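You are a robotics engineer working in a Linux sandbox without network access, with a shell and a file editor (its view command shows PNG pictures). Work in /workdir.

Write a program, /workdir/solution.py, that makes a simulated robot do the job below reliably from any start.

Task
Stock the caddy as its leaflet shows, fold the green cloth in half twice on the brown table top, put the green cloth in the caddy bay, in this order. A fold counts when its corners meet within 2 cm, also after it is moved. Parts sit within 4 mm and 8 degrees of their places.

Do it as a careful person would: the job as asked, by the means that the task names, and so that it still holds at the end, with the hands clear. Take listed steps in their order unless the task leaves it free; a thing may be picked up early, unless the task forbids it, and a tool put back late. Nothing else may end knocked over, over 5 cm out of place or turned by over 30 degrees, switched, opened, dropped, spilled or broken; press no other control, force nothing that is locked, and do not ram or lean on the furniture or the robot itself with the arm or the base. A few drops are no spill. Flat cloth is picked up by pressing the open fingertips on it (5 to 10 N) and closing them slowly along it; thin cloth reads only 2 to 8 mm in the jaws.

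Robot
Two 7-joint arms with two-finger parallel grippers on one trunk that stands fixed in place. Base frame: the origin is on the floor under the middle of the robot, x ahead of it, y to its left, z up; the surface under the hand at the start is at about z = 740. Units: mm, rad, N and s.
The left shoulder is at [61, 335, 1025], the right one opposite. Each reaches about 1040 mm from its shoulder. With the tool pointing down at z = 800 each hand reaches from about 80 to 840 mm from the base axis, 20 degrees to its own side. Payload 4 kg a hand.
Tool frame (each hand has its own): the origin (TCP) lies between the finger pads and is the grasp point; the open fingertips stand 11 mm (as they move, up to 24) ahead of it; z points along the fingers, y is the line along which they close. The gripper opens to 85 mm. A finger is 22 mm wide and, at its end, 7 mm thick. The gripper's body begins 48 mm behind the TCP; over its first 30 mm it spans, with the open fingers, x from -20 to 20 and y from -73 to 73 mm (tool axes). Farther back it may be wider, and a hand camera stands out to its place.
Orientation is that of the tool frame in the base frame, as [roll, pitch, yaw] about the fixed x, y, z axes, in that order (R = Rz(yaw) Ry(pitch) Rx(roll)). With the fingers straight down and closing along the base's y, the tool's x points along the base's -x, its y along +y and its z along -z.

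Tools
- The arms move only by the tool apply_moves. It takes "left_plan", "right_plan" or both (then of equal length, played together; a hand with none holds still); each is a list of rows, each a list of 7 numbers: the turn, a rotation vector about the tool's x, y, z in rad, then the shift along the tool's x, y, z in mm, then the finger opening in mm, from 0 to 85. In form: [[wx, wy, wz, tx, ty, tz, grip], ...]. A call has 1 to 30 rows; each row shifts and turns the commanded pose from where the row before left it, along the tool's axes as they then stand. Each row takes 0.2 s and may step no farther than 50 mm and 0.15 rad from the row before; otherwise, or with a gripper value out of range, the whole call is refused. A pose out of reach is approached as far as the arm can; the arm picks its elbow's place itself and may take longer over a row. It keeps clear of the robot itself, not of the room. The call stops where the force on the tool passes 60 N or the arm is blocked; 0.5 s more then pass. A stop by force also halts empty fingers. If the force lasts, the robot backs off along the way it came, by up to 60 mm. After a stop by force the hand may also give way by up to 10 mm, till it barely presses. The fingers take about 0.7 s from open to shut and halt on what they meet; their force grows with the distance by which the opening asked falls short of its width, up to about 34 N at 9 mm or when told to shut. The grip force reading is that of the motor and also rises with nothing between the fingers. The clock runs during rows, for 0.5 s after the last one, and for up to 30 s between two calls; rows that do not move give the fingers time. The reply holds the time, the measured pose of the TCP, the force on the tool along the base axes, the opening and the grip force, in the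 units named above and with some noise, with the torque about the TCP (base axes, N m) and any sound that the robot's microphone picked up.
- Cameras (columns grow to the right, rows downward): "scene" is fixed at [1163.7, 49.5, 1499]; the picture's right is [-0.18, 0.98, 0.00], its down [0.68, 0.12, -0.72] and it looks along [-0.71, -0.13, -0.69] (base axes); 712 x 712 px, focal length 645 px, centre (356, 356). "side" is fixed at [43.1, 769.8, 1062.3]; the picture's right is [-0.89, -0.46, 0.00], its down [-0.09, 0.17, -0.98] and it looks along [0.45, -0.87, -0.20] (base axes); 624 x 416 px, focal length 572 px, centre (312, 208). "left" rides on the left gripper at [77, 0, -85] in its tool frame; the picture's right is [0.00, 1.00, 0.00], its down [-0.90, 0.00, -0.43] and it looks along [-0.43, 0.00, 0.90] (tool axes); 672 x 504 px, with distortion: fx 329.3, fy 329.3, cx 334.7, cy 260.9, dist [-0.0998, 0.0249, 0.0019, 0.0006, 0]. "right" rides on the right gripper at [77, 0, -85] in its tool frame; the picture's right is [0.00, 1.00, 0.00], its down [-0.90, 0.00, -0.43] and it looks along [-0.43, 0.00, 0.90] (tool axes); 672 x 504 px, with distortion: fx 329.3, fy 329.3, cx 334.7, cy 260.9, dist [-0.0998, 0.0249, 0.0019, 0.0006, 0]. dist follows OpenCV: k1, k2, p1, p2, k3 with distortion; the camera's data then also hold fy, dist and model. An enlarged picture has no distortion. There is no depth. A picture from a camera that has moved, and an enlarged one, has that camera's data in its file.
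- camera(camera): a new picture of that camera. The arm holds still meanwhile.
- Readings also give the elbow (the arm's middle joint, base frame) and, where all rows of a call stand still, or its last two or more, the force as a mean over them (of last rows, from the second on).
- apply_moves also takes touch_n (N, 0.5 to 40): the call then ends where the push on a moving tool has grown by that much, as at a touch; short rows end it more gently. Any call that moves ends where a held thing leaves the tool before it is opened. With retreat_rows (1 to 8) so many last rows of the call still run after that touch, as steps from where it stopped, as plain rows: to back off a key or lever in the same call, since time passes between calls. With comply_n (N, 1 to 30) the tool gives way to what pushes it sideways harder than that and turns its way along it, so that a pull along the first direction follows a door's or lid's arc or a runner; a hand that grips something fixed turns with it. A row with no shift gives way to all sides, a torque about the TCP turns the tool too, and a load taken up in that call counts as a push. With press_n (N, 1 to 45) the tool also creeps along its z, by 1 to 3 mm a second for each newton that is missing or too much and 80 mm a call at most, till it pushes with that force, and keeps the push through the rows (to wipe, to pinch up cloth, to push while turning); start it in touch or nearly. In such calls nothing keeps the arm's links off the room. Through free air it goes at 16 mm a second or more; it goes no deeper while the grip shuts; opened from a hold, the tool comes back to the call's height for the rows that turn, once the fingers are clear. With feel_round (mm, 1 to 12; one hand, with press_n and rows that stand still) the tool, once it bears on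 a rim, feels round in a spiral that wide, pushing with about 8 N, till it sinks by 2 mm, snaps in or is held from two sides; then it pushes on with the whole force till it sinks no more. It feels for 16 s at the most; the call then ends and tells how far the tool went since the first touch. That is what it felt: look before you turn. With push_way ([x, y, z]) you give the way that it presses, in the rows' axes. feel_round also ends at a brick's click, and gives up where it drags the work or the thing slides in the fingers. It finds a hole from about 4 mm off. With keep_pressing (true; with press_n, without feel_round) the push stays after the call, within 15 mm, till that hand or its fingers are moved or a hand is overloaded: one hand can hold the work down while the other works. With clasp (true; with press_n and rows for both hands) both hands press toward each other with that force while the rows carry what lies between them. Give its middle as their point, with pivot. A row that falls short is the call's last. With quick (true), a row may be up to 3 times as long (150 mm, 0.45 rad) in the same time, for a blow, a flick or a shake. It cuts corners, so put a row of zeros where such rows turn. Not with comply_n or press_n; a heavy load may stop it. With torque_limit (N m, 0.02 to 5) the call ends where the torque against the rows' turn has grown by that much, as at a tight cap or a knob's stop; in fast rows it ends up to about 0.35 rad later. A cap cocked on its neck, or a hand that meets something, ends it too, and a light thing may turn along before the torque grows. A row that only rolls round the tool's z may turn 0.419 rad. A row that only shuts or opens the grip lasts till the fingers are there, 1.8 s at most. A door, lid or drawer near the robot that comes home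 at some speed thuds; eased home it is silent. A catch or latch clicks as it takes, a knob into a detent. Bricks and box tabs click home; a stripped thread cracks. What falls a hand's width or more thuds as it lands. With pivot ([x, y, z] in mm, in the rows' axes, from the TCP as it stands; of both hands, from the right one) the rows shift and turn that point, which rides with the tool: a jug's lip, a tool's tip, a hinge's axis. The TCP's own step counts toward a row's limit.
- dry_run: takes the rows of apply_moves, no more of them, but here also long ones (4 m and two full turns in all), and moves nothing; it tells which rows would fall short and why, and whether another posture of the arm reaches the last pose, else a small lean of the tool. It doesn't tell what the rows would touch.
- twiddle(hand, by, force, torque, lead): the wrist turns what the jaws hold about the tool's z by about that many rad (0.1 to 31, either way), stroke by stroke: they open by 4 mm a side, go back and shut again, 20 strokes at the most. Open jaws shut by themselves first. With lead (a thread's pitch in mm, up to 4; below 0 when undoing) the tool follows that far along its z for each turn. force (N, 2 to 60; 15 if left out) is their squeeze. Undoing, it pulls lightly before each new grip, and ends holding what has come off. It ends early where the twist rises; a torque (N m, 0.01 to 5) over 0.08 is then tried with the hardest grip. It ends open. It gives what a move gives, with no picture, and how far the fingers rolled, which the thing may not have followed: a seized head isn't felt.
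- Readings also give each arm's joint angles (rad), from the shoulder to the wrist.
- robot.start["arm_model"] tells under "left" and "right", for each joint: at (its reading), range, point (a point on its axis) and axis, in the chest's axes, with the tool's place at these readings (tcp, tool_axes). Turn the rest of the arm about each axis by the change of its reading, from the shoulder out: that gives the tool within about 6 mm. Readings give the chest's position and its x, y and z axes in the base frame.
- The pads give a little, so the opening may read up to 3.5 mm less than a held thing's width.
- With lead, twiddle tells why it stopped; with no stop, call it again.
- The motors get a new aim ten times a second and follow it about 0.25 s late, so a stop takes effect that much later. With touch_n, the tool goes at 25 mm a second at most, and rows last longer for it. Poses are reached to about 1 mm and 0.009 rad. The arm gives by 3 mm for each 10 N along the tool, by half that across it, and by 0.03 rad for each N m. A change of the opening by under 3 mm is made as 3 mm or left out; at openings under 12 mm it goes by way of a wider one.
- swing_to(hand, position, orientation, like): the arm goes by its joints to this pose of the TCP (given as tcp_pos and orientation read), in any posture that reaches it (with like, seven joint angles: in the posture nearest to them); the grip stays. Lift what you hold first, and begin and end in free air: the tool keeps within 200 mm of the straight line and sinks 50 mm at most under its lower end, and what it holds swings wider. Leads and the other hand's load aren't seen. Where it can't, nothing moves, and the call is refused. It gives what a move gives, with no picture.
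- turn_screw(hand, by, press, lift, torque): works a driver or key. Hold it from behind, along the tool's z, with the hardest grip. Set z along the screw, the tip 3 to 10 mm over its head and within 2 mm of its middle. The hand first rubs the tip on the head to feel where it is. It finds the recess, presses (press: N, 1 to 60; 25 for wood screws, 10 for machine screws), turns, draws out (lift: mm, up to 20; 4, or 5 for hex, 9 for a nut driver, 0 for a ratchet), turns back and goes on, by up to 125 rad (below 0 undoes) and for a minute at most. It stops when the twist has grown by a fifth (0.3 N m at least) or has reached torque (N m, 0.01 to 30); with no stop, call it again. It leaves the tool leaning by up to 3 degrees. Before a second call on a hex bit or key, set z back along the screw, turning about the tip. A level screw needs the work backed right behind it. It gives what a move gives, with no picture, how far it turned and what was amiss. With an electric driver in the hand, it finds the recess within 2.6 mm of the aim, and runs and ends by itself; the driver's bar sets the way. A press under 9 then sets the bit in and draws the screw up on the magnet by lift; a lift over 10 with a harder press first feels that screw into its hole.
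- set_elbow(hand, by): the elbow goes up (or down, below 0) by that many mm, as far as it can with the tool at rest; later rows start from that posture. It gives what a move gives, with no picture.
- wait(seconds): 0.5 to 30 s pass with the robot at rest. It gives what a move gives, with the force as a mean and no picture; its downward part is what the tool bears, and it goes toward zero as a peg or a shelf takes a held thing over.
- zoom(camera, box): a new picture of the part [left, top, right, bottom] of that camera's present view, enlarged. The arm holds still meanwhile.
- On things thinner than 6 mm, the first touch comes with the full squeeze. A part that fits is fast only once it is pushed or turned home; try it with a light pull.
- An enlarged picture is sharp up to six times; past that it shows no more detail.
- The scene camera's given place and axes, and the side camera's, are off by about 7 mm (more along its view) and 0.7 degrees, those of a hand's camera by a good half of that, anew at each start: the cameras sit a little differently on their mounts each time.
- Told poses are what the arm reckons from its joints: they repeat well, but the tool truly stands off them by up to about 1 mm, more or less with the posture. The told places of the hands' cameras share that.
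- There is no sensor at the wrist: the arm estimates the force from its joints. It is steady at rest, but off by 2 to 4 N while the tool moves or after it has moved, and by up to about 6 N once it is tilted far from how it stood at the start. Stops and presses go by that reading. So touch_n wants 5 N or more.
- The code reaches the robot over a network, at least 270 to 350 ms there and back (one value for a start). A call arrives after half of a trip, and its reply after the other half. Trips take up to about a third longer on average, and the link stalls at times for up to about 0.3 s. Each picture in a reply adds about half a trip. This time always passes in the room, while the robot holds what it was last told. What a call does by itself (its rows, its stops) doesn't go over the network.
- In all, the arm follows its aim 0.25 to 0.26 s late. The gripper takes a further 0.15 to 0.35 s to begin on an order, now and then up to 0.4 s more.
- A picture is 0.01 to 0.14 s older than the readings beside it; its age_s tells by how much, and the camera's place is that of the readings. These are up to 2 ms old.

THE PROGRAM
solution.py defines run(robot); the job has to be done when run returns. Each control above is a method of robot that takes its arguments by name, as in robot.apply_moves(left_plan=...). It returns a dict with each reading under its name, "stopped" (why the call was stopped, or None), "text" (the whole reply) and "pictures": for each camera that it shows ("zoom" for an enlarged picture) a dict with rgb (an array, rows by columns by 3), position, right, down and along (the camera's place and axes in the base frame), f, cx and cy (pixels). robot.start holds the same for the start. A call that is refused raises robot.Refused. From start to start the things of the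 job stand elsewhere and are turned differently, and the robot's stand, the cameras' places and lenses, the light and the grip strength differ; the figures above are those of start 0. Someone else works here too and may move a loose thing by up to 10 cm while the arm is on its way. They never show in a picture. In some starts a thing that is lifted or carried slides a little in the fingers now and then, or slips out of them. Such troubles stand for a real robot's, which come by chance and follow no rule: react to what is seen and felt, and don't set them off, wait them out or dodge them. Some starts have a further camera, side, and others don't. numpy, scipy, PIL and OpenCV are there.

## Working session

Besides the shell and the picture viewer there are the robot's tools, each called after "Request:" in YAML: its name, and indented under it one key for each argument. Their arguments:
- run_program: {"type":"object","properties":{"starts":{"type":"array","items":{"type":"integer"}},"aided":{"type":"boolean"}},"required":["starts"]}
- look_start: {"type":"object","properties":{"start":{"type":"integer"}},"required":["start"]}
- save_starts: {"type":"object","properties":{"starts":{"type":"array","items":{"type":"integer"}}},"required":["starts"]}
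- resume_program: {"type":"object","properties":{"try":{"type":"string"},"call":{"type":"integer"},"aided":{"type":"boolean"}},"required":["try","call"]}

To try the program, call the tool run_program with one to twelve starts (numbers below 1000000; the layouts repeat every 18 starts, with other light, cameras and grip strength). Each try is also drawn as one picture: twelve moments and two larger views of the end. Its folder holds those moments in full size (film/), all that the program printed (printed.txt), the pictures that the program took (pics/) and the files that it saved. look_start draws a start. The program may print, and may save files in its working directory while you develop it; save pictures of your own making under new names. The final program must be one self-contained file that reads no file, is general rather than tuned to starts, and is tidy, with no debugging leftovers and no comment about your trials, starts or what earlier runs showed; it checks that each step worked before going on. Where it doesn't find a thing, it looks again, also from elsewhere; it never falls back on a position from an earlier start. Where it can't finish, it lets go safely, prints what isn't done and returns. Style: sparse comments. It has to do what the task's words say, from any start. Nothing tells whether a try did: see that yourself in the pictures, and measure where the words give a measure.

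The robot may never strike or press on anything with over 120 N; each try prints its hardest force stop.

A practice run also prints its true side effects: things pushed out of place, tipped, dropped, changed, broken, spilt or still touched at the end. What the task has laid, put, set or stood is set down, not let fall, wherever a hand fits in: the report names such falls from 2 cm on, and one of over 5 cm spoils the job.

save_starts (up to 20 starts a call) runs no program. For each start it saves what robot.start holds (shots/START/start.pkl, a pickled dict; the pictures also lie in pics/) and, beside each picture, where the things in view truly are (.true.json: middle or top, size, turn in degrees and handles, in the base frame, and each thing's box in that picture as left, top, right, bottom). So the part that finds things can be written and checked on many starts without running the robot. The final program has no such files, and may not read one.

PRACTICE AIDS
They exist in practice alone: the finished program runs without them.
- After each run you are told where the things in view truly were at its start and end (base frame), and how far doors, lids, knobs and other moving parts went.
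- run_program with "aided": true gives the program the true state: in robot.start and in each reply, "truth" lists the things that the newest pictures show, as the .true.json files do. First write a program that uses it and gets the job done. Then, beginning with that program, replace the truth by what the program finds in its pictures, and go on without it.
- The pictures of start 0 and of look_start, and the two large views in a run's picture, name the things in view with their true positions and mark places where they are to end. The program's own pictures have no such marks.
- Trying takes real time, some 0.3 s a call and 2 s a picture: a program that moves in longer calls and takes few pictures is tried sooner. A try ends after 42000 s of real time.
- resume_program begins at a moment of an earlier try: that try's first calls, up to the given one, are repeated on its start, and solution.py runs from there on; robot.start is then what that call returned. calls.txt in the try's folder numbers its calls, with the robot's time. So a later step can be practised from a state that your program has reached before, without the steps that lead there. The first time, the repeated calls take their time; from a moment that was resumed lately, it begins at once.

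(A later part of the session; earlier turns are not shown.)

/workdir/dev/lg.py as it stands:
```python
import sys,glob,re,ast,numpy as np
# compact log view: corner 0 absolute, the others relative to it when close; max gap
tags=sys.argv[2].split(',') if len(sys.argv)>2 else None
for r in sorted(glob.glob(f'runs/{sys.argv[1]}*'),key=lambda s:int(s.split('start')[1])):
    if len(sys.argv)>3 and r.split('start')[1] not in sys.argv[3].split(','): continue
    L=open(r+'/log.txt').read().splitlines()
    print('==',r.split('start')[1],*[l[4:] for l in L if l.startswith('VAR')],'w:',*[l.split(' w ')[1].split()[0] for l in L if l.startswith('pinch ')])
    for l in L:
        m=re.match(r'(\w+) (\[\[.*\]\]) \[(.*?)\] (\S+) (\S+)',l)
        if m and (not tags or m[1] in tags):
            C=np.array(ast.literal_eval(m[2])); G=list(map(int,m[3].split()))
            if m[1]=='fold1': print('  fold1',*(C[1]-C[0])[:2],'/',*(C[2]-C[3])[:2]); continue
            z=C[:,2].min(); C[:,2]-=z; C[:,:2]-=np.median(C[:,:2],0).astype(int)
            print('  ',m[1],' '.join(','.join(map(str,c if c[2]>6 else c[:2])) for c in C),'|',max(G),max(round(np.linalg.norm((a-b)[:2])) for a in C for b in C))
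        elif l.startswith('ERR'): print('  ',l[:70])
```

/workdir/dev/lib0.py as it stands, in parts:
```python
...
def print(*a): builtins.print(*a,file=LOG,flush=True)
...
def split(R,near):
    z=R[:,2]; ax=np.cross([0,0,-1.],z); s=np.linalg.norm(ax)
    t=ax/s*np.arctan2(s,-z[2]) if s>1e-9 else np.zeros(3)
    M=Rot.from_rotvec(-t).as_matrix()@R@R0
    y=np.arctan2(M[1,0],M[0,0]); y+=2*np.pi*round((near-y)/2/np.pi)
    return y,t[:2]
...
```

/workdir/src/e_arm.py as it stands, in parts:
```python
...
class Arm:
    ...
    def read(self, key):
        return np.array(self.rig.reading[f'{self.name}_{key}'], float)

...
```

```bash
cd /workdir; ls runs | tail -30; ls runs/022_start169 2>/dev/null | head
```

```text
020_start134
020_start135
020_start137
020_start139
020_start140
020_start141
021_start144
021_start145
021_start146
021_start148
021_start149
021_start150
021_start152
021_start153
021_start155
021_start157
021_start158
021_start159
022_start162
022_start163
022_start164
022_start165
022_start166
022_start167
022_start169
022_start172
022_start174
022_start177
022_start178
022_start179
calls.txt
film
film.png
kept.pkl
log.txt
pics
printed.txt
solution.py
```

```bash
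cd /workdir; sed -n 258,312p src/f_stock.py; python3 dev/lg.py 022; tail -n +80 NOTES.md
```

```text
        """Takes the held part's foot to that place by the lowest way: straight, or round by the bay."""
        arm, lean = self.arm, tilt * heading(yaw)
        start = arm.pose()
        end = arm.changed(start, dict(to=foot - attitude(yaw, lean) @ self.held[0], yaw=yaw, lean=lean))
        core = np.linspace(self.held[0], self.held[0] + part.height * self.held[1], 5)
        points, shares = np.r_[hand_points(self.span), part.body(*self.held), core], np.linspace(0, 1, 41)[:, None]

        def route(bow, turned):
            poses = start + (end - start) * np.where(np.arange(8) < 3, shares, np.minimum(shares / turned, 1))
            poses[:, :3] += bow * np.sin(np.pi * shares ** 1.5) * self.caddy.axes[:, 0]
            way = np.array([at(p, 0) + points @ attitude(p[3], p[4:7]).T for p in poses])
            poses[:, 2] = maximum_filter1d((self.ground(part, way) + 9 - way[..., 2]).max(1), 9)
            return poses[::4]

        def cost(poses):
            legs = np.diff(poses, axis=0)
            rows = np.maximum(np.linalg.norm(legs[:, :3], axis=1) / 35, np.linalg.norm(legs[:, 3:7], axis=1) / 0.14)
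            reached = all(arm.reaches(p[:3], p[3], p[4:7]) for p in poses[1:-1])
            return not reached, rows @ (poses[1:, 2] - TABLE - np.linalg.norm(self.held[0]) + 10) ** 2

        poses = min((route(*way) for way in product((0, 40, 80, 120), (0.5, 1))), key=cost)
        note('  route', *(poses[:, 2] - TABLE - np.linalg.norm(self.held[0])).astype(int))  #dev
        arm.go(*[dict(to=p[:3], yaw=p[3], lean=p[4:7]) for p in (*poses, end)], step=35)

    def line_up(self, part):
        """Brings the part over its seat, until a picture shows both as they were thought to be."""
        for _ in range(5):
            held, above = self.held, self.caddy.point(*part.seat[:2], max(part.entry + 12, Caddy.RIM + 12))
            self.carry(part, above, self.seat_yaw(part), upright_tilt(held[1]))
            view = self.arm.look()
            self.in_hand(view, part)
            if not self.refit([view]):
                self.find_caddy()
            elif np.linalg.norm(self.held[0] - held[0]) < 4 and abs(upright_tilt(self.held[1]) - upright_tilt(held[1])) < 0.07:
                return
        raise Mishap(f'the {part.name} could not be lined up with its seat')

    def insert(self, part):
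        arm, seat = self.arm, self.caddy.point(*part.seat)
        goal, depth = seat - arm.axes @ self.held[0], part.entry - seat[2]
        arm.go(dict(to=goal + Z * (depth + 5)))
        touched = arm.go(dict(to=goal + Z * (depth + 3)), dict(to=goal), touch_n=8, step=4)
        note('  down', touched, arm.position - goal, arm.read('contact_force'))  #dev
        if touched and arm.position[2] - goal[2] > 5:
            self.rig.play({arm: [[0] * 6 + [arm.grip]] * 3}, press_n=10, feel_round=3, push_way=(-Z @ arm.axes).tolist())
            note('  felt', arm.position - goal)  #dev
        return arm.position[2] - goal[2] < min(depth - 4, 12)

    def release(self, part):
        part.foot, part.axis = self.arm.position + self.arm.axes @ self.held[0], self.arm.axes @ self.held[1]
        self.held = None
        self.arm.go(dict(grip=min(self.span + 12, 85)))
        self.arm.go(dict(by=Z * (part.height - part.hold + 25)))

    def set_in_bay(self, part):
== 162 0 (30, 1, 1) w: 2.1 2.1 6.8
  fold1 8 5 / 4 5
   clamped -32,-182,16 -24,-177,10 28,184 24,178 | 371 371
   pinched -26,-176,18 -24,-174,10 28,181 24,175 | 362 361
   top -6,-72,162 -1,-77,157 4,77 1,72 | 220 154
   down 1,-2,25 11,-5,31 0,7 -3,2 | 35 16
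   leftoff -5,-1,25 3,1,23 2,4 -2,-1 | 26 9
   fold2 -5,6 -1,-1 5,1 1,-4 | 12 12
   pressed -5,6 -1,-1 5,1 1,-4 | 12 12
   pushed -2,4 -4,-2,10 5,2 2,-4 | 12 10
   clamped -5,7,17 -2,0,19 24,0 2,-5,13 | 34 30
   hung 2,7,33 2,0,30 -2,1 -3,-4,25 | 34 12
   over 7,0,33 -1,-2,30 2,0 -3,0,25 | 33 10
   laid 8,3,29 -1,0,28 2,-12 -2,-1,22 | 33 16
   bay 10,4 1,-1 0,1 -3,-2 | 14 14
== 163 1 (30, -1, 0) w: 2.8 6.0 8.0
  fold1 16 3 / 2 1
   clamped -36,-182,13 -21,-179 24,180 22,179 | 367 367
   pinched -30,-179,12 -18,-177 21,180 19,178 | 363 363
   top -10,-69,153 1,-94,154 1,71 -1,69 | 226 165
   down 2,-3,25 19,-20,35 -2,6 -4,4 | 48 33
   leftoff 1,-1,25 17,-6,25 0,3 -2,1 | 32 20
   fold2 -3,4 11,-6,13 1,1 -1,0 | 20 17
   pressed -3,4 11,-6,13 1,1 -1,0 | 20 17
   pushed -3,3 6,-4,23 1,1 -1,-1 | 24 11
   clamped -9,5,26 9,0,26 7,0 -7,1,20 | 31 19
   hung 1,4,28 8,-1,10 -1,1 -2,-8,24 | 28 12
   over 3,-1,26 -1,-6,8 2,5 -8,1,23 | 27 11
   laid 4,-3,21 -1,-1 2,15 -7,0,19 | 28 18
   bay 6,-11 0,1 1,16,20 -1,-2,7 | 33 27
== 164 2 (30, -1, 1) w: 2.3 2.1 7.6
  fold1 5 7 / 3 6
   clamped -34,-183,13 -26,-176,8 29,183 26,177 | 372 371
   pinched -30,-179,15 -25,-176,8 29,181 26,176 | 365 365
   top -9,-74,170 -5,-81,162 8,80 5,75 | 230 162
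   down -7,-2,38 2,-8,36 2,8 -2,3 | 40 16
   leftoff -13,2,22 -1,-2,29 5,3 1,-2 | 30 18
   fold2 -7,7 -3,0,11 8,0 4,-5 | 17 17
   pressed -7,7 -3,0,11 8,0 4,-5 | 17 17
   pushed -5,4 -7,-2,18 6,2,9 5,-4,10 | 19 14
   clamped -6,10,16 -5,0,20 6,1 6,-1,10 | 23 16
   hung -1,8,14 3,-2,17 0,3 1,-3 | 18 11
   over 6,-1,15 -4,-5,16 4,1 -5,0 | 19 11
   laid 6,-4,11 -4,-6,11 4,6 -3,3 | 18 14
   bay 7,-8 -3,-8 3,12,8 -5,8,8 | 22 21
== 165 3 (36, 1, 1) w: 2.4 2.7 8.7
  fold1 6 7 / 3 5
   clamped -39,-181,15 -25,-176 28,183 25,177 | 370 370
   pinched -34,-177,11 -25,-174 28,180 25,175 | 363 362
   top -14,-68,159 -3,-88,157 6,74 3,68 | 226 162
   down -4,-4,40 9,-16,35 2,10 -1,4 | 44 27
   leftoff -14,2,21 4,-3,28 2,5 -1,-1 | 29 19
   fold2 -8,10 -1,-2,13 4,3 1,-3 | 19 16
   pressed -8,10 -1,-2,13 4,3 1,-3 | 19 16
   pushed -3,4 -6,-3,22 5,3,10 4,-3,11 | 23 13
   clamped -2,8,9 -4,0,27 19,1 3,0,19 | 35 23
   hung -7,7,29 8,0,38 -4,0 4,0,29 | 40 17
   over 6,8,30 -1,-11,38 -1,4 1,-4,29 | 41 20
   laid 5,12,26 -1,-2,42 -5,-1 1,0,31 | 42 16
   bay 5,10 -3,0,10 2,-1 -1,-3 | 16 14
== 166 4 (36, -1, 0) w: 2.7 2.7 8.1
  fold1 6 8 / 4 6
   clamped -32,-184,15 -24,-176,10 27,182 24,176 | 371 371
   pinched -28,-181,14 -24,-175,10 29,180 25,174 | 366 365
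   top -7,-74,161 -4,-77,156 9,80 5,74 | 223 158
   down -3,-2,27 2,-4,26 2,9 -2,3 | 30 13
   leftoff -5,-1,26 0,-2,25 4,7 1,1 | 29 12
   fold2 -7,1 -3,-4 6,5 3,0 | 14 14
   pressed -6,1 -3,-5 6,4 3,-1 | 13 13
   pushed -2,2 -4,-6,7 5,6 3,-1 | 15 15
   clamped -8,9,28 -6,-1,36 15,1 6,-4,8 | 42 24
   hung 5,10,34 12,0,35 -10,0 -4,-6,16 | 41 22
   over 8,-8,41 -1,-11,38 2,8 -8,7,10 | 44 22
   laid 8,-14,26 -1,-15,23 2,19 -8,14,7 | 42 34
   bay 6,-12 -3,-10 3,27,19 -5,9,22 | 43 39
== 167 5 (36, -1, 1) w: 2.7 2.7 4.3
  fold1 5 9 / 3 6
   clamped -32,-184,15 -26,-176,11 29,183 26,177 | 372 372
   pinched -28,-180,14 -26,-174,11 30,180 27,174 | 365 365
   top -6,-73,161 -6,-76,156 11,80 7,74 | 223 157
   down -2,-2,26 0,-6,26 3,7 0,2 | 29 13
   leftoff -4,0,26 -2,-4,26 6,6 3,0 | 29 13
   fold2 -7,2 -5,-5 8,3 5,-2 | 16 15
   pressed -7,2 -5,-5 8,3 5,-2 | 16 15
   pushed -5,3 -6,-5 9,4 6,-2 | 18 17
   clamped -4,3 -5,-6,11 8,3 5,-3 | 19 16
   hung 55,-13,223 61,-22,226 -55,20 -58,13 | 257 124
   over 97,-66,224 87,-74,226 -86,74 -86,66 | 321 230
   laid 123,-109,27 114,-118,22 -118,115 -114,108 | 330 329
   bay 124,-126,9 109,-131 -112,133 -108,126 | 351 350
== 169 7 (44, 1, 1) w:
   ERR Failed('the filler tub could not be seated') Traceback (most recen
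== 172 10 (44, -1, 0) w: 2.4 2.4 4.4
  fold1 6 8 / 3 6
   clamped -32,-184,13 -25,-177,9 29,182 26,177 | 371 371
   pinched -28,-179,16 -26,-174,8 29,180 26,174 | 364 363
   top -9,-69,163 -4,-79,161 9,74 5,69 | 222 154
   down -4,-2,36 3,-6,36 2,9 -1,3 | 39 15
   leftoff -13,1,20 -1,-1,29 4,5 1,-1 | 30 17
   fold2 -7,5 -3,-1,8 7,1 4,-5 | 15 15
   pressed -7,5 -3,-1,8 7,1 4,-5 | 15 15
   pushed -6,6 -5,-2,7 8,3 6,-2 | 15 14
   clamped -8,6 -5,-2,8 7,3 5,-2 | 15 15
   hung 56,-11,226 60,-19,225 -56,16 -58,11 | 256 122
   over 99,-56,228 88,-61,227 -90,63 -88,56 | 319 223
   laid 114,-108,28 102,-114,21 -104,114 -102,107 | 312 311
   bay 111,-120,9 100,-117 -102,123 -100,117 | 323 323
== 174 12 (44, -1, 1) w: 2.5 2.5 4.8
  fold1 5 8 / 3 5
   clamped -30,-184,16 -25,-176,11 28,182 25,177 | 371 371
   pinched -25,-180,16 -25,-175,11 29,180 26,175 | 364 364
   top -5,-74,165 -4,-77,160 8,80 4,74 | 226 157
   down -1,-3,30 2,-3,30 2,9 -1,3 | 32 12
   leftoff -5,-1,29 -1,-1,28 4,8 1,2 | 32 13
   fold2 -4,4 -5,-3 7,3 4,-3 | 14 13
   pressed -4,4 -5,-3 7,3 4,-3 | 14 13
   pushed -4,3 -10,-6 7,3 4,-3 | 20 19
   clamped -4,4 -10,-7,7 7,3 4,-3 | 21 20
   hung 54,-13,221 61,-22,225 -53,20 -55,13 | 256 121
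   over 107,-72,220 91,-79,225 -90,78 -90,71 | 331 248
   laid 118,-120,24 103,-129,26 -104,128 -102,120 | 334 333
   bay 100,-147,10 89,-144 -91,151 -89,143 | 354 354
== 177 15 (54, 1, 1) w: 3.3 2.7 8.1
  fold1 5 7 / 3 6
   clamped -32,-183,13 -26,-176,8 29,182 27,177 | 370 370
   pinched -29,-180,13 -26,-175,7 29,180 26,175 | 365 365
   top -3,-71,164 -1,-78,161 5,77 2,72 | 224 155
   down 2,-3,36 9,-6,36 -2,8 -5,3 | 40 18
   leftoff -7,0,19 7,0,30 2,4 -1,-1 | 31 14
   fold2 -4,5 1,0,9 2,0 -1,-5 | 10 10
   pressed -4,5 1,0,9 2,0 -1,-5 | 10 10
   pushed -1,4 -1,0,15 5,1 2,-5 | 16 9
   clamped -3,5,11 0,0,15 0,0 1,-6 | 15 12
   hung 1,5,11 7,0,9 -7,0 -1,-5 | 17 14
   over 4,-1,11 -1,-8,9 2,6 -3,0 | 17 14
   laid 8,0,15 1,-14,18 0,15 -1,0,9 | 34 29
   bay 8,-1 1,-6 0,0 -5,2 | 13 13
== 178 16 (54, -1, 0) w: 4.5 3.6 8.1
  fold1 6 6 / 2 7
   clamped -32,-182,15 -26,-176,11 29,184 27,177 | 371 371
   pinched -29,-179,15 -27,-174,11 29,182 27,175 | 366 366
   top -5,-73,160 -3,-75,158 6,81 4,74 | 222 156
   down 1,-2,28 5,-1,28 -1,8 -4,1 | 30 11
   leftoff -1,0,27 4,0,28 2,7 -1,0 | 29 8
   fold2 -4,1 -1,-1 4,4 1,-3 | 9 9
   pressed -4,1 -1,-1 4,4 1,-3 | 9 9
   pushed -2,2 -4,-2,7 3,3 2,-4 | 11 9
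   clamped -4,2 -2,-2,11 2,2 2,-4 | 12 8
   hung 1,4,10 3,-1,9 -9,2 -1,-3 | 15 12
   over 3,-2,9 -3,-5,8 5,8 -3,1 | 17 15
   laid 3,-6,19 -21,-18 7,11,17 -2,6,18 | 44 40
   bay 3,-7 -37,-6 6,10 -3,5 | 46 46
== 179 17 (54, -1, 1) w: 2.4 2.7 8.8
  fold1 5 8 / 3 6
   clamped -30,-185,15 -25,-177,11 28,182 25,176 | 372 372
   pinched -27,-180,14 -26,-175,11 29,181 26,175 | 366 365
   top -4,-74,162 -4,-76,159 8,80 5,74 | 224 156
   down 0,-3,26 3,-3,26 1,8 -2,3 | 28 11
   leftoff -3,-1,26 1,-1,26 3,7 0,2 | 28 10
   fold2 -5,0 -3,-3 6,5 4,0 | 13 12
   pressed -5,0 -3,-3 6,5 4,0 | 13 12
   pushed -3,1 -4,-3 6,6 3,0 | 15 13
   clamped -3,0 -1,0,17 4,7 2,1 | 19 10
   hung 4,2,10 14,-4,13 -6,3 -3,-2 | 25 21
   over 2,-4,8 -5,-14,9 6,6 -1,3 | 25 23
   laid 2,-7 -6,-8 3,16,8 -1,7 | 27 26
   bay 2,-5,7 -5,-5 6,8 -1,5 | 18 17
```

```bash
cd /workdir; cat runs/022_start179/log.txt | tail -50 | cut -c1-260; cat runs/022_start179/calls.txt | wc -l
```

```text
  caddy [-0.2 -0.1  0. ]
   sits 0.95 [ 0.2 -0.2 -0.8] roller pic 12 err [-0.7 -1.4 -0.8] tilt 0 t 70.3
  grasp merit 59
   measure 0.95 0.72 stain  pic 13 err [-0.1 -1.3  0. ] tilt 0 t 74.1
   measure 0.92 0.68 stain  pic 14 err [-0.3 -1.2  0. ] tilt 0 t 75.8
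grip stain bottle 28.7 22.9 tilt 0.0 yaw 4.45
   measure 0.91 0.02 stain  pic 15 err [-0.5 -1.4  0. ] tilt 0 t 82.5
  route 39 57 57 57 39 39 39 39 39 39 39
  in hand [ 0.1  0.  -0.1] [-0.   0.1  0. ] 0.95 28.7
   held stain  pic 16 err [ 0.5  0.2 -0.6] tilt 0 t 87.1
  caddy [ 0.7 -0.1  0. ]
  down False [-0.1 -0.3  0.2] [-1.5  0.9 -0.2]
  caddy [-0.1  0.2  0. ]
   sits 0.97 [-0.1 -2.1 -2.2] stain  pic 17 err [ 0.1 -2.2 -2.3] tilt 0 t 93.2
stocked t 93.2 wall 335
cloth [ 2.3 -1.8  2.6  0.1 -0.5  0.7  0.1 -0.6] [ 3.2  1.9  0.7 -0.1  0.2  0. ]
  edge 15.2 [331.4  71.8 740. ] [57.   0.3  0. ]
plan 0.0 [469.1 -40.6   0. ]
  unmoved 5725 1.0 0.0
  unmoved 6545 0.9996898 0.0
pinch left [569.8 223.3 765.3] F [ 1.6 -1.5  6.3] w 2.4 23.7
pinch right [539.2 -76.4 765.2] F [-1.7  1.2  6.9] w 2.7 5.6
  eased [567.1 224.1 767.6] [ 0.9  0.1 -0.1]
  eased [538.6 -78.3 766.3] [-0.4  2.2 -1.1]
fold1 [[302, -214, 739], [307, -206, 736], [364, 153, 741], [361, 147, 742]] [ 10   7 366 364 372 357] 755.0 0.54 t 144.8 wall 756
strip 55347 [  4.6  -2.2 155.5  -8.5 147.9 -13.   -3.3  -4.5]
  jaws 2.7 23.6 [-2.1  0.3  2.3] [-0.9  1.1  0.6] [ 1.6  1.2  0.1  2.2  1.1  1.  -1.6] [-27.1  54.3 -22.1  62.2  33.1 420.9  30.1 414.9] [ -6.5  76.1 745.5]
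clamped [[306, -214, 756], [311, -206, 752], [364, 153, 741], [361, 147, 742]] [ 10   7 365 363 372 357] 756.0 0.53 t 167.2 wall 857
pinch left [ 420.7 -178.4  765.3] F [-1.7 -2.6 10.1] w 8.8 16.0
  eased [ 420.  -175.8  768.3] [-2.3 -1.1  0.6]
pinched [[310, -211, 755], [311, -206, 752], [366, 150, 741], [363, 144, 742]] [  6   7 359 360 366 354] 766.0 0.5 t 175.9 wall 1011
top [[354, -4, 903], [354, -6, 900], [366, 150, 741], [363, 144, 742]] [  4   7 219 223 224 218] 903.0 0.31 t 180.5 wall 1099
down [[365, 139, 767], [368, 139, 767], [366, 150, 741], [363, 145, 742]] [ 3  6 26 28 28 26] 777.0 0.28 t 184.2 wall 1158
leftoff [[360, 142, 767], [364, 142, 767], [366, 150, 741], [363, 145, 742]] [ 4  6 25 27 28 25] 773.0 0.27 t 189.0 wall 1262
fold2 [[355, 145, 742], [357, 142, 747], [366, 150, 741], [364, 145, 742]] [ 6  5  9 13 12  9] 773.0 0.28 t 192.5 wall 1327
pile 29121 [-19.4 235.  143.9 217.1 182.9 400.9  23.1 410.8]
  slide 1 45.14708998903384 [-45.4  -0.3  -0. ] z 759.1 [ 0.9 -0.2  0.1]
pressed [[355, 145, 742], [357, 142, 747], [366, 150, 741], [364, 145, 742]] [ 6  5  9 13 12  9] 773.0 0.28 t 214.1 wall 1411
  slid [ 0.6 -0.  -4.8] [ 2.5 -0.4  4.2]
pushed [[308, 150, 734], [307, 146, 740], [317, 155, 734], [314, 149, 736]] [ 7  7  6 15 10  9] 773.0 0.28 t 219.5 wall 1476
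  pile 29532 [ 53.3 328.1 744. ] overhang -23.811143129887313
  jaws 4.4 24.4 [-2.1 -0.9  1.6] [ 0.6 -0.7  1.4] [ 1.7  1.1  0.   1.9  1.4  1.1 -1.4] [-24.  414.3 -22.  414.2 -16.9 421.2 -18.9 415.2] [ -1.  367.  745.5]
clamped [[307, 146, 744], [309, 146, 758], [314, 153, 741], [312, 147, 743]] [14  7  5 19 10 15] 773.0 0.27 t 238.5 wall 1581
hung [[450, 124, 983], [460, 118, 986], [440, 125, 973], [443, 120, 977]] [12  7 10 25 14 19] 987.0 0.1 t 246.2 wall 1733
over [[640, -245, 983], [633, -255, 984], [644, -235, 975], [637, -238, 978]] [12  8  9 25 13 18] 986.0 0.09 t 253.2 wall 1842
laid [[661, -425, 775], [653, -426, 772], [662, -402, 780], [658, -411, 776]] [ 9 11 14 27 24 16] 797.0 0.18 t 260.4 wall 1990
  force [-1.3 -0.8 -2. ]
bay [[661, -438, 754], [654, -438, 747], [665, -425, 753], [658, -428, 753]] [10  8 10 18 14 12] 797.0 0.19 t 265.5 wall 2073
  own [ 80.  -71.5   8.   73.  -71.4   1.   84.1 -58.5   7.   77.1 -61.4   7. ]
inbay 20209 [ 21.2 -69.5 116.3 -73.7 119.5  90.5 -30.6 100.8]
132
```

```bash
cd /workdir; for s in 162 163 164 165 166 167 172 174 177 178 179; do echo "== $s"; grep -E "^pinch|eased|slide|slid |jaws|overhang|^pile|^strip" runs/022_start$s/log.txt | cut -c1-210 | sed 's/  */ /g' | awk 'NR>4' ; done
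```

```text
== 162
strip 55171 [ 2.5 0.6 151.7 -9.1 145.9 -11.1 -4.6 -3. ]
 jaws 2.5 43.2 [1.9 1.1 5.3] [-0.5 -0.3 1.4] [ 1.6 1.2 0.1 2. 0.9 1. -1.3] [-29.3 54.8 -21.2 59.8 32.9 420.5 28.9 414.5] [ -6.6 79.4 745.5]
pinch left [ 413.6 -119.1 765.9] F [-3.7 -3.5 9.8] w 6.8 18.3
 eased [ 412.6 -115.9 770.1] [-4.5 -0.6 1.7]
pinched [[310, -151, 759], [312, -149, 751], [364, 206, 741], [360, 200, 742]] [ 8 7 355 359 362 352] 771.0 0.49 t 216.3 wall 1149
pile 28794 [-19.7 236.6 144.6 222.2 180.6 400.5 20.9 419.2]
 slide 1 44.26413766150546 [-43. -0.3 -0. ] z 757.5 [-0.5 0.9 -1.1]
 slid [ 0.7 -0.8 -3. ] [1.7 0.9 4.5]
 pile 28933 [ 45.9 328.9 744. ] overhang -32.11325755288862
 jaws 4.8 44.1 [0.4 0.1 4.9] [ 1. -0.3 0.8] [ 1.7 1.2 0.1 1.6 1.3 1.1 -1.2] [-32.1 420.9 -29.1 413.8 -3.1 413.7 -25.1 408.8] [ -1.3 388.4 745.5]
== 163
strip 54654 [ 2.1 2.3 150.4 -9.6 147.8 -12.6 -3.4 -1.6]
 jaws 2.4 23.8 [1.3 0.5 2.6] [-0.1 -1. 0.4] [ 1.4 1.3 0.2 1.4 0.8 1.3 -0.8] [-27. 57.2 -12. 60.2 33. 419.2 31. 418.2] [ -7.6 83.6 745.5]
pinch left [517.5 -7.3 765.9] F [-3.6 -4.1 10.1] w 8.0 14.8
 eased [517.6 -3.5 770.4] [-3.1 -1.1 1.7]
pinched [[411, -43, 752], [423, -41, 740], [462, 316, 741], [460, 314, 742]] [ 17 3 360 359 363 357] 770.0 0.49 t 186.1 wall 1067
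pile 29364 [-19. 235.6 145.9 217.4 180.1 405.2 23.7 417.4]
 slide 1 46.65276328367054 [-43. -0. -0.] z 757.8 [-0.3 0. -0.7]
 slid [ 1.8 -0.4 -3.6] [ 1.2 -0.3 3.2]
 pile 28690 [ 51. 333.1 744. ] overhang -28.102285867678518
 jaws 14.4 20.5 [ 1.1 -1.5 0.9] [ 0.1 -0.1 0.4] [ 1.1 1.3 -0.5 1.5 2.2 1.3 -1.2] [-29. 420.2 -11. 415.2 -13. 415.2 -27. 416.2] [ -4.5 391.8 745.5]
== 164
strip 54861 [ 6.5 3.3 150.7 -8.5 148.3 -13.6 -3.4 -2.1]
 jaws 2.3 41.1 [ 0.3 -4.2 5. ] [ 0.4 -0.3 1.1] [ 1.7 1.2 0.2 2.1 0.9 1. -1.3] [-29.8 55.2 -21.8 62.2 33.2 421.2 30.2 415.2] [ -6.5 82.5 745.5]
pinch left [ 419.8 -136.9 765.5] F [-2.5 -3.8 9.5] w 7.6 31.6
 eased [ 419.2 -134.3 769. ] [-2. -2.6 -0.2]
pinched [[305, -170, 756], [310, -167, 749], [364, 190, 741], [361, 185, 742]] [ 9 6 360 361 365 356] 761.0 0.5 t 207.2 wall 1095
pile 28977 [-27.2 247.7 139.2 238.5 184.4 396.9 22.4 427.7]
 slide 1 42.173238752589384 [-38.2 -0. -0. ] z 758.1 [-0.4 -1. 0.5]
 slid [ 0.3 -1.1 -3.8] [ 1.3 -1. 3.8]
 pile 28855 [ 53.3 341.5 744. ] overhang -27.14656142505629
 jaws 3.9 41.0 [ 1.8 -1.6 3.4] [-0.2 -0.7 0.4] [ 1.7 1.2 0.1 1.6 1.3 1.1 -1.2] [-26.8 436.2 -25.8 426.2 -14.8 427.2 -14.8 425.2] [ -1. 399.2 745.5]
== 165
strip 54979 [ 5.6 2.6 149.2 -13.1 149.1 -17.3 -1.9 -3.8]
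 jaws 2.4 33.8 [-0.5 -1.1 2.9] [-0.2 0.3 0.2] [ 1.7 1.3 0.5 1.6 0.5 1.1 -0.7] [-30.9 58. -16.9 63. 33.9 422.4 30.9 416.3] [ -7.6 83.6 745.5]
pinch left [467. -60. 765.3] F [-3.8 -3.8 10.2] w 8.7 33.5
 eased [466.1 -55.9 767.5] [-3.5 -1.7 -1.4]
pinched [[354, -88, 752], [363, -85, 745], [416, 269, 741], [413, 264, 742]] [ 12 6 357 358 363 353] 759.0 0.5 t 191.2 wall 1084
pile 29522 [-25.8 239.8 137.8 222.5 186.3 394.5 25.6 423.2]
 slide 1 46.024238842609606 [-41.6 0.2 -0. ] z 758.2 [-1.3 -0.5 -1.3]
 slid [ 2.1 -0.2 -4.2] [ 0.4 -0.9 4.6]
 pile 28983 [ 50.6 340.2 744. ] overhang -31.415104690182115
 jaws 4.5 33.9 [-0.5 1.9 2.1] [ 0.5 0.3 -0.1] [ 1.7 1.2 0.2 1.6 1.5 0.9 -1.3] [-28.1 427. -30.1 419. -7.1 420.1 -23.1 419. ] [ -3.2 392.1 745.5]
== 166
strip 55120 [ 5.2 -2.1 151.9 -9.9 146.2 -12.5 -4.4 -3.2]
 jaws 2.4 28.9 [-2.2 -1. -1. ] [-0.4 0. 0.9] [ 1.6 1.2 0.1 2.2 1.1 1. -1.6] [-27.3 54.6 -19.3 62.6 31.7 420.6 28.7 414.6] [ -6.5 76.5 745.5]
pinch left [ 418.3 -173.6 766.1] F [-1. -6.3 9.1] w 8.1 19.3
 eased [ 417.4 -170.3 768.9] [-3.7 -3.4 -0.8]
pinched [[306, -206, 755], [310, -200, 751], [363, 155, 741], [359, 149, 742]] [ 8 7 359 359 366 353] 760.0 0.5 t 207.3 wall 1140
pile 28847 [-23.8 238.8 142.6 231.4 181. 401.3 19.9 413.7]
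 slide 1 41.52147331886806 [-41.4 -0. -0. ] z 758.1 [-1. -2.3 0. ]
 slid [ 0.5 -0.8 -3.4] [ 0.6 -1.4 4.8]
 pile 28866 [ 47. 334.2 744. ] overhang -30.9287918296547
 jaws 12.0 26.9 [-1.2 0.5 -2.6] [ 0.5 -0.3 0.4] [ 1.7 1.1 0. 1.8 1.4 1.1 -1.3] [-34.3 418.6 -32.3 408.6 -11.3 410.6 -20.3 405.6] [ -1. 386.7 745.5]
== 167
 eased [570.3 397.5 769. ] [ 1.1 0.6 -0.4]
 eased [566.6 95. 767.4] [ 1.4 0.4 -1. ]
strip 55374 [ 5.5 -2.9 153.9 -8.5 146.5 -11.2 -4.4 -3.7]
 jaws 2.3 32.7 [1.3 0.5 4.1] [-0.5 -0.1 0.8] [ 1.1 1.3 -0.4 1.7 1.2 1.6 -1.3] [-28.9 54.9 -22.9 62.9 34.3 421.5 31.3 415.6] [ -7.5 76. 745.5]
pinch left [469.6 -58.5 765.7] F [-2.9 -0.1 9.9] w 4.3 32.9
 eased [469.6 -57.1 769.7] [-2.1 -1.3 -0.2]
pinched [[359, -94, 755], [361, -88, 752], [417, 266, 741], [414, 260, 742]] [ 7 7 358 359 365 352] 768.0 0.5 t 727.0 wall 2982
pile 29520 [-20.6 235.6 142.8 217.6 183.9 401. 19.4 412.7]
 slide 1 41.21991914057133 [-42.9 -0.3 -0. ] z 761.2 [1.8 1.1 0.9]
 slid [ 0.5 -0.8 -5.9] [2.9 0.9 5.1]
 pile 29964 [ 70.3 326.8 744. ] overhang -9.023167177399774
 jaws 2.3 32.8 [3.5 0.2 1.2] [0.6 0.2 1.5] [ 1.7 1.2 0.2 1.6 1.5 0.9 -1.3] [ -5.7 421.8 -6.8 412.8 6.3 421.7 3.3 415.7] [ -2.9 386.5 745.5]
== 172
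strip 54887 [ 6.4 3.2 151.8 -8.8 148.6 -12.5 -2.3 -2.7]
 jaws 2.4 36.4 [0.6 0.5 6.1] [0.2 0.3 0.6] [ 1.7 1.2 0.2 2. 0.9 1. -1.3] [-29.4 53.1 -22.4 60.1 31.6 419.1 28.6 414.1] [ -6.5 80.2 745.5]
pinch left [ 417.8 -122.5 766. ] F [-3.9 0.1 10.8] w 4.4 37.3
 eased [ 417.6 -122. 770.3] [-2.9 -1.5 0.8]
pinched [[307, -158, 757], [309, -153, 749], [364, 201, 741], [361, 195, 742]] [ 10 7 357 358 364 352] 767.0 0.5 t 182.7 wall 1037
pile 29233 [-25.9 241.7 135.8 221.2 183.6 396.4 22.2 422. ]
 slide 1 42.569775442440516 [-40.7 -0. -0. ] z 760.5 [-0.4 1.2 1.6]
 slid [ 0.7 -0.3 -4.9] [ 2. -1. 2.3]
 pile 29808 [ 67. 331. 744.] overhang -10.812980198698654
 jaws 2.4 36.6 [2. 0.6 4.4] [ 0.4 -0.5 0.9] [ 1.7 1.2 0.1 1.6 1.3 1.1 -1.2] [-10.4 429.1 -7.4 421.1 4.6 426.1 2.6 421.1] [ -1. 382.4 745.5]
== 174
strip 55146 [ 4.6 0.2 153.9 -8.3 146.5 -10.4 -3.2 -3.2]
 jaws 2.5 32.9 [-0.6 -4.3 -0.2] [0.2 0.2 0.5] [ 1.7 1.2 0.2 2. 0.9 1. -1.3] [-27.7 55. -22.6 63. 32.5 420.6 29.5 415.6] [ -6.5 79.1 745.5]
pinch left [ 418.3 -116.2 765.6] F [-3.3 -3.5 11.6] w 4.8 32.5
 eased [ 417.8 -113.6 769. ] [-3.4 -1.2 1.2]
pinched [[310, -150, 757], [310, -145, 752], [364, 210, 741], [361, 205, 742]] [ 7 6 359 359 364 354] 765.0 0.5 t 180.2 wall 1052
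pile 29465 [-24.7 239.9 136.3 219.4 182.3 399.6 21.7 419.3]
 slide 1 42.54698731704661 [-40.5 -0.2 -0. ] z 761.4 [ 1.2 -0.9 0.5]
 slid [ 0.9 -0.1 -5.9] [3. 0.6 4.4]
 pile 30208 [ 70.1 328.9 744. ] overhang -8.649088676591312
 jaws 2.5 33.3 [ 0. -2.5 -1.3] [ 1. -1.3 0.4] [ 1.7 1.2 0.1 1.6 1.3 1.1 -1.2] [ -0.4 427.8 -6.5 416.9 10.6 426.8 7.5 420.8] [ -1.2 382.4 745.5]
== 177
strip 55912 [ 0.5 1.4 151.5 -9.8 149.3 -13.2 -1.9 -1.7]
 jaws 2.7 21.8 [-3.4 1.9 0.6] [-0. 0.6 0.5] [ 1.5 1.2 0. 1.7 0.8 1.3 -1.1] [-28. 53.4 -22. 60.4 33. 418.4 31. 413.4] [ -7.7 78.8 745.5]
pinch left [416.2 -61.5 765.6] F [-3.7 -4.2 10.5] w 8.1 14.6
 eased [415.4 -58.2 769.1] [-3.5 -1.6 0.8]
pinched [[308, -95, 754], [311, -90, 748], [366, 265, 741], [363, 260, 742]] [ 8 6 359 359 365 354] 767.0 0.5 t 200.5 wall 1153
pile 28654 [-23.9 238.9 147. 235.8 184.6 399.2 28.5 421.2]
 slide 1 50.24355064824124 [-45.5 -0. -0. ] z 758.2 [1.2 1. 0.8]
 slid [ 0.7 -0.3 -3.9] [ 2.9 -1.6 4.6]
 pile 28696 [ 51.6 333.3 744. ] overhang -23.490362265602073
 jaws 4.5 21.7 [-2.5 0.1 3.2] [ 0.4 -0.1 0.7] [ 1.7 1.2 0.1 1.6 1.5 1.1 -1.2] [-22. 425.4 -19. 420.4 -19. 420.4 -18. 414.4] [ -2.4 368. 745.5]
== 178
strip 55665 [ 3.7 -2. 153.2 -10. 150.3 -13.9 -0.3 -2.7]
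 jaws 2.8 19.9 [ 0. -0.6 4.1] [-0.7 0.3 0.8] [ 1.6 1.2 0.3 1.9 0.9 0.9 -1.1] [-28.8 52.9 -22.8 58.9 32.2 418.9 30.2 411.9] [ -6.6 75. 745.5]
pinch left [ 467.9 -101.1 765.7] F [-2.9 -4.6 9.1] w 8.1 19.0
 eased [466.8 -98.6 768.7] [-2. 1.1 -0.3]
pinched [[357, -134, 756], [359, -129, 752], [415, 227, 741], [413, 220, 743]] [ 7 8 359 361 366 353] 766.0 0.5 t 227.1 wall 1285
pile 29012 [-20.8 237.9 141.4 216. 183. 399.3 24.8 413.2]
 slide 1 46.706189531444295 [-45.3 -0. -0. ] z 758.3 [ 2.9 -0.6 0. ]
 slid [ 1.4 -0.2 -3.8] [ 2.3 -0.3 4.7]
 pile 29112 [ 50.9 330. 744. ] overhang -26.54951413454131
 jaws 4.5 20.2 [1. 0.3 3.6] [ 0.2 -1.2 -0. ] [ 1.7 1.2 0.2 1.6 1.3 0.9 -1.1] [-29.8 417.9 -27.8 413.9 -23.8 417.9 -23.8 411.9] [ -1.2 366.4 745.5]
== 179
strip 55347 [ 4.6 -2.2 155.5 -8.5 147.9 -13. -3.3 -4.5]
 jaws 2.7 23.6 [-2.1 0.3 2.3] [-0.9 1.1 0.6] [ 1.6 1.2 0.1 2.2 1.1 1. -1.6] [-27.1 54.3 -22.1 62.2 33.1 420.9 30.1 414.9] [ -6.5 76.1 745.5]
pinch left [ 420.7 -178.4 765.3] F [-1.7 -2.6 10.1] w 8.8 16.0
 eased [ 420. -175.8 768.3] [-2.3 -1.1 0.6]
pinched [[310, -211, 755], [311, -206, 752], [366, 150, 741], [363, 144, 742]] [ 6 7 359 360 366 354] 766.0 0.5 t 175.9 wall 1011
pile 29121 [-19.4 235. 143.9 217.1 182.9 400.9 23.1 410.8]
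 slide 1 45.14708998903384 [-45.4 -0.3 -0. ] z 759.1 [ 0.9 -0.2 0.1]
 slid [ 0.6 -0. -4.8] [ 2.5 -0.4 4.2]
 pile 29532 [ 53.3 328.1 744. ] overhang -23.811143129887313
 jaws 4.4 24.4 [-2.1 -0.9 1.6] [ 0.6 -0.7 1.4] [ 1.7 1.1 0. 1.9 1.4 1.1 -1.4] [-24. 414.3 -22. 414.2 -16.9 421.2 -18.9 415.2] [ -1. 367. 745.5]
```

```bash
cd /workdir; python3 - <<'E'
import glob,re,ast,numpy as np
for r in sorted(glob.glob('runs/02[012]_*'),key=lambda s:(int(s.split('start')[1])%18,s)):
    L=open(r+'/log.txt').read().splitlines()
    P=[l for l in L if l.startswith('pinch ')][:2]; F=[l for l in L if l.startswith('fold1 ')]
    if not F: continue
    C=np.array(ast.literal_eval(re.match(r'\w+ (\[\[.*\]\])',F[0])[1]))
    pl=[l for l in L if l.startswith('plan')]; cl=[l for l in L if l.startswith('cloth')]
    f=lambda l:re.sub(r'\s+',' ',l.split('F')[1])
    print(int(r.split('start')[1])%18,r[5:8],'out',pl[0].split()[1][:3],'R',(C[1]-C[0])[:2],'L',(C[2]-C[3])[:2],'| R',f(P[1]),'| L',f(P[0]),'|',re.sub(r'\s+',' ',cl[-1].split(']')[0][6:]))
E
```

```text
0 020 out 0.0 R [5 8] L [2 7] | R  [-0.5 -1.5 6.8] w 2.4 5.2 | L  [-1.5 0.7 7.1] w 2.4 7.6 | [ 0.6 -0.8 0.8 -1.2 1.9 -1.5 2.1 -0.7
0 021 out 0.0 R [6 6] L [2 5] | R  [-0.6 -0.5 6.9] w 2.9 5.6 | L  [-0.1 -0.3 7.1] w 2.9 4.4 | [-0.4 -1. -0.1 -3.2 2.6 -2.3 3.1 -1.1
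0 022 out 0.0 R [8 5] L [4 5] | R  [0.4 1.7 6.7] w 2.1 43.8 | L  [-0.6 1. 6.5] w 2.1 43.7 | [-0.8 0.5 -0.5 1.2 -0.7 1.8 -0.2 0.8
1 020 out 0.6 R [ 2 10] L [3 7] | R  [-0.8 -3.7 6.2] w 2.9 2.8 | L  [-0.2 -0.1 7.2] w 2.9 6.1 | [ -3.2 -0.5 43.4 -12.8 -0.1 -0.8 -0.7 0.5
1 021 out 0.6 R [3 7] L [3 4] | R  [ 0.7 -1.8 6.9] w 4.1 5.4 | L  [-0.3 -0.2 7.1] w 5.3 4.6 | [ -0.9 -0.8 46. -12. 1.3 0.5 0.4 0.7
1 022 out 0.6 R [16  3] L [2 1] | R  [ 0.4 -0.8 8.9] w 6.0 13.7 | L  [-2. 0.8 8.2] w 2.8 4.3 | [ -0.8 0.9 46. -10.7 1.5 0.9 0.7 1.5
2 020 out 0.0 R [6 8] L [3 7] | R  [-2.1 1.2 6.9] w 2.5 13.0 | L  [-1.9 -0.9 8.1] w 2.5 9.1 | [ 1. -0.5 2.2 -0.6 2.6 -0.5 3. -0.1
2 021 out 0.0 R [5 8] L [3 6] | R  [-2. 0.2 6.7] w 2.0 42.5 | L  [0.3 0.5 6.8] w 2.8 5.5 | [-0.4 -0.5 0.7 -0.2 0. 0.4 0.5 0.2
2 022 out 0.0 R [5 7] L [3 6] | R  [0.8 1.7 6.7] w 2.1 41.4 | L  [-1.1 0. 7.1] w 2.3 7.8 | [-0.3 0.2 0.7 0.4 -0.2 0.7 0.2 1.1
3 022 out 0.0 R [6 7] L [3 5] | R  [1.8 1.1 6.3] w 2.7 6.3 | L  [-1.8 0.5 8.1] w 2.4 5.2 | [-1.7 0.1 -2. -2.5 0.9 -1.6 0.5 0.7
4 020 out 0.0 R [6 9] L [3 8] | R  [-2.7 1.4 6.7] w 2.5 7.0 | L  [-1.8 -0.3 7. ] w 2.5 8.1 | [0.8 3.1 1.6 1.7 2.2 1.7 2.8 3. 
4 021 out 0.0 R [ 4 11] L [4 8] | R  [0. 2.4 6.5] w 3.1 3.4 | L  [-0.8 -2.6 7.2] w 2.4 31.6 | [-1.5 0.7 -0.5 0.7 -1.3 0.5 -0.5 0.9
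4 022 out 0.0 R [6 8] L [4 6] | R  [0.6 2.9 6.4] w 2.7 5.8 | L  [-1.7 -2.4 6.3] w 2.7 3.3 | [-0.8 0.1 0.2 0.4 -1.5 0.5 -0.5 0.4
5 020 out 0.0 R [5 8] L [3 7] | R  [-0.2 2.8 6.8] w 2.7 4.4 | L  [-0.9 1.9 7.1] w 2.0 41.5 | [1.2 3.7 1.4 3.1 1.6 3.1 1.8 4.7
5 021 out 0.0 R [16  5] L [ 2 10] | R  [-0.7 1. 6.9] w 2.9 33.6 | L  [0.3 2. 6.4] w 2.5 6.9 | [-1.3 -1. -1.1 -1. -0.5 -1.5 0. 0.5
5 022 out 0.0 R [5 9] L [3 6] | R  [0.2 0.4 7.2] w 2.7 4.2 | L  [0.8 0.6 5.9] w 2.7 5.2 | [ 1.6 -0.8 2.3 0.7 -0.2 0.6 0.4 0.3
6 020 out 0.0 R [6 8] L [2 7] | R  [-0.9 1.5 5.8] w 2.4 4.6 | L  [-0.1 0.6 7. ] w 2.8 5.9 | [1.1 1.7 1.5 1.3 2.4 2.2 2.2 2.8
6 021 out 0.0 R [5 8] L [3 6] | R  [-1.1 1. 8. ] w 2.9 4.2 | L  [0.6 0.7 6.1] w 2.4 8.6 | [-0.2 -0.4 -0.2 -1.9 2.1 -1.7 2.6 -0.5
8 020 out 0.0 R [5 8] L [3 7] | R  [-0.8 1.1 6.5] w 2.9 3.4 | L  [ 0.6 -0.5 6.7] w 2.9 3.9 | [-0.3 0.7 -0. 0.4 0.2 0.2 0.5 1.2
8 021 out 0.0 R [6 8] L [3 6] | R  [-1.1 -0.6 7. ] w 2.5 6.9 | L  [-1.8 -1.9 7. ] w 2.8 4.4 | [1.3 1.5 1.4 1.7 1.4 1.7 1.9 2. 
9 020 out 0.0 R [5 7] L [2 6] | R  [ 0.5 -1.3 7.8] w 2.5 7.3 | L  [0.8 0.7 6.6] w 2.5 4.6 | [0. 0.9 0.9 0.5 1.8 0.8 1.4 2.1
9 021 out 0.0 R [ 3 11] L [4 7] | R  [-1.1 1. 6.9] w 2.4 5.3 | L  [1.4 0.2 6.6] w 2.4 5.0 | [ 0.7 -2.1 1.4 -1.2 0.9 -1. 1.3 -1.2
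10 022 out 0.0 R [6 8] L [3 6] | R  [0. 0. 6.5] w 2.4 4.9 | L  [ 0.2 -0.5 6.6] w 2.4 7.4 | [0.6 2.2 0.3 1.3 0.9 1.1 1.8 2.1
11 020 out 0.0 R [5 7] L [3 6] | R  [0.3 1.6 5.8] w 2.4 9.1 | L  [0.2 0.9 7.1] w 2.4 9.4 | [ 0.6 -0.5 1.1 -0.5 -0.3 0.3 0.7 -0.7
11 021 out 0.0 R [6 8] L [3 6] | R  [-1.4 0.7 6.9] w 3.2 3.9 | L  [-0.7 -0.8 7.5] w 2.8 4.4 | [-1.1 2. -0.3 0.2 0.5 1.7 1.3 2.3
12 022 out 0.0 R [5 8] L [3 5] | R  [-2.4 -1. 6.1] w 2.5 8.2 | L  [1.1 0.2 5.8] w 2.5 5.3 | [ 1.2 -0.2 1.8 0.2 0.1 0.8 0.9 -0.2
13 020 out 0.0 R [8 7] L [2 6] | R  [-1.6 1.9 7.1] w 2.9 3.3 | L  [-0.8 -1.1 7.8] w 3.2 3.1 | [ 0.1 0.2 0.2 1.5 -0.7 1.5 0.3 0.7
13 021 out 0.0 R [5 7] L [2 5] | R  [0.5 0. 7. ] w 2.3 9.2 | L  [-0.4 -0.3 7.1] w 2.3 6.8 | [1. 0.7 1. 1.3 1.3 1.5 2.1 1.3
14 020 out 0.1 R [6 8] L [3 7] | R  [-2.3 0.8 7.3] w 2.3 10.0 | L  [0.3 0.5 7.5] w 2.9 3.9 | [ 0.8 -1.3 1. 0.1 -0.6 0.3 0.2 -1.2
14 021 out 0.0 R [5 9] L [3 5] | R  [-0.7 1.3 5.6] w 2.0 37.5 | L  [ 0.1 -0.8 6.8] w 2.0 38.3 | [2.1 0.3 1.9 0.8 1.4 1.2 2.1 0.5
15 020 out 0.0 R [6 8] L [2 6] | R  [-1.3 0. 7.7] w 2.4 5.6 | L  [ 0.4 -0.1 7. ] w 2.4 9.8 | [0. 2.6 0.6 2.1 2.9 2.4 1.3 4.1
15 021 out 0.0 R [ 3 11] L [10  6] | R  [-0.9 -2. 7.3] w 2.8 4.1 | L  [-0.1 1.3 6.1] w 2.5 7.3 | [ 0.7 -1.2 1. 1.1 -0.6 1.5 -1.8 -0.5
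15 022 out 0.0 R [5 7] L [3 6] | R  [-2.1 -0.1 6.8] w 2.7 4.1 | L  [-0.5 0.4 6.9] w 3.3 4.0 | [-0.4 1.9 -0.1 0.6 2.8 0.8 1.9 2.5
16 022 out 0.0 R [6 6] L [2 7] | R  [-1.8 0. 7.1] w 3.6 1.7 | L  [ 0.5 -0.9 6.7] w 4.5 3.2 | [ 0.6 0.9 1.4 -1. 3.1 0.2 2.9 2.6
17 022 out 0.0 R [5 8] L [3 6] | R  [-1.7 1.2 6.9] w 2.7 5.6 | L  [ 1.6 -1.5 6.3] w 2.4 23.7 | [ 2.3 -1.8 2.6 0.1 -0.5 0.7 0.1 -0.6
```

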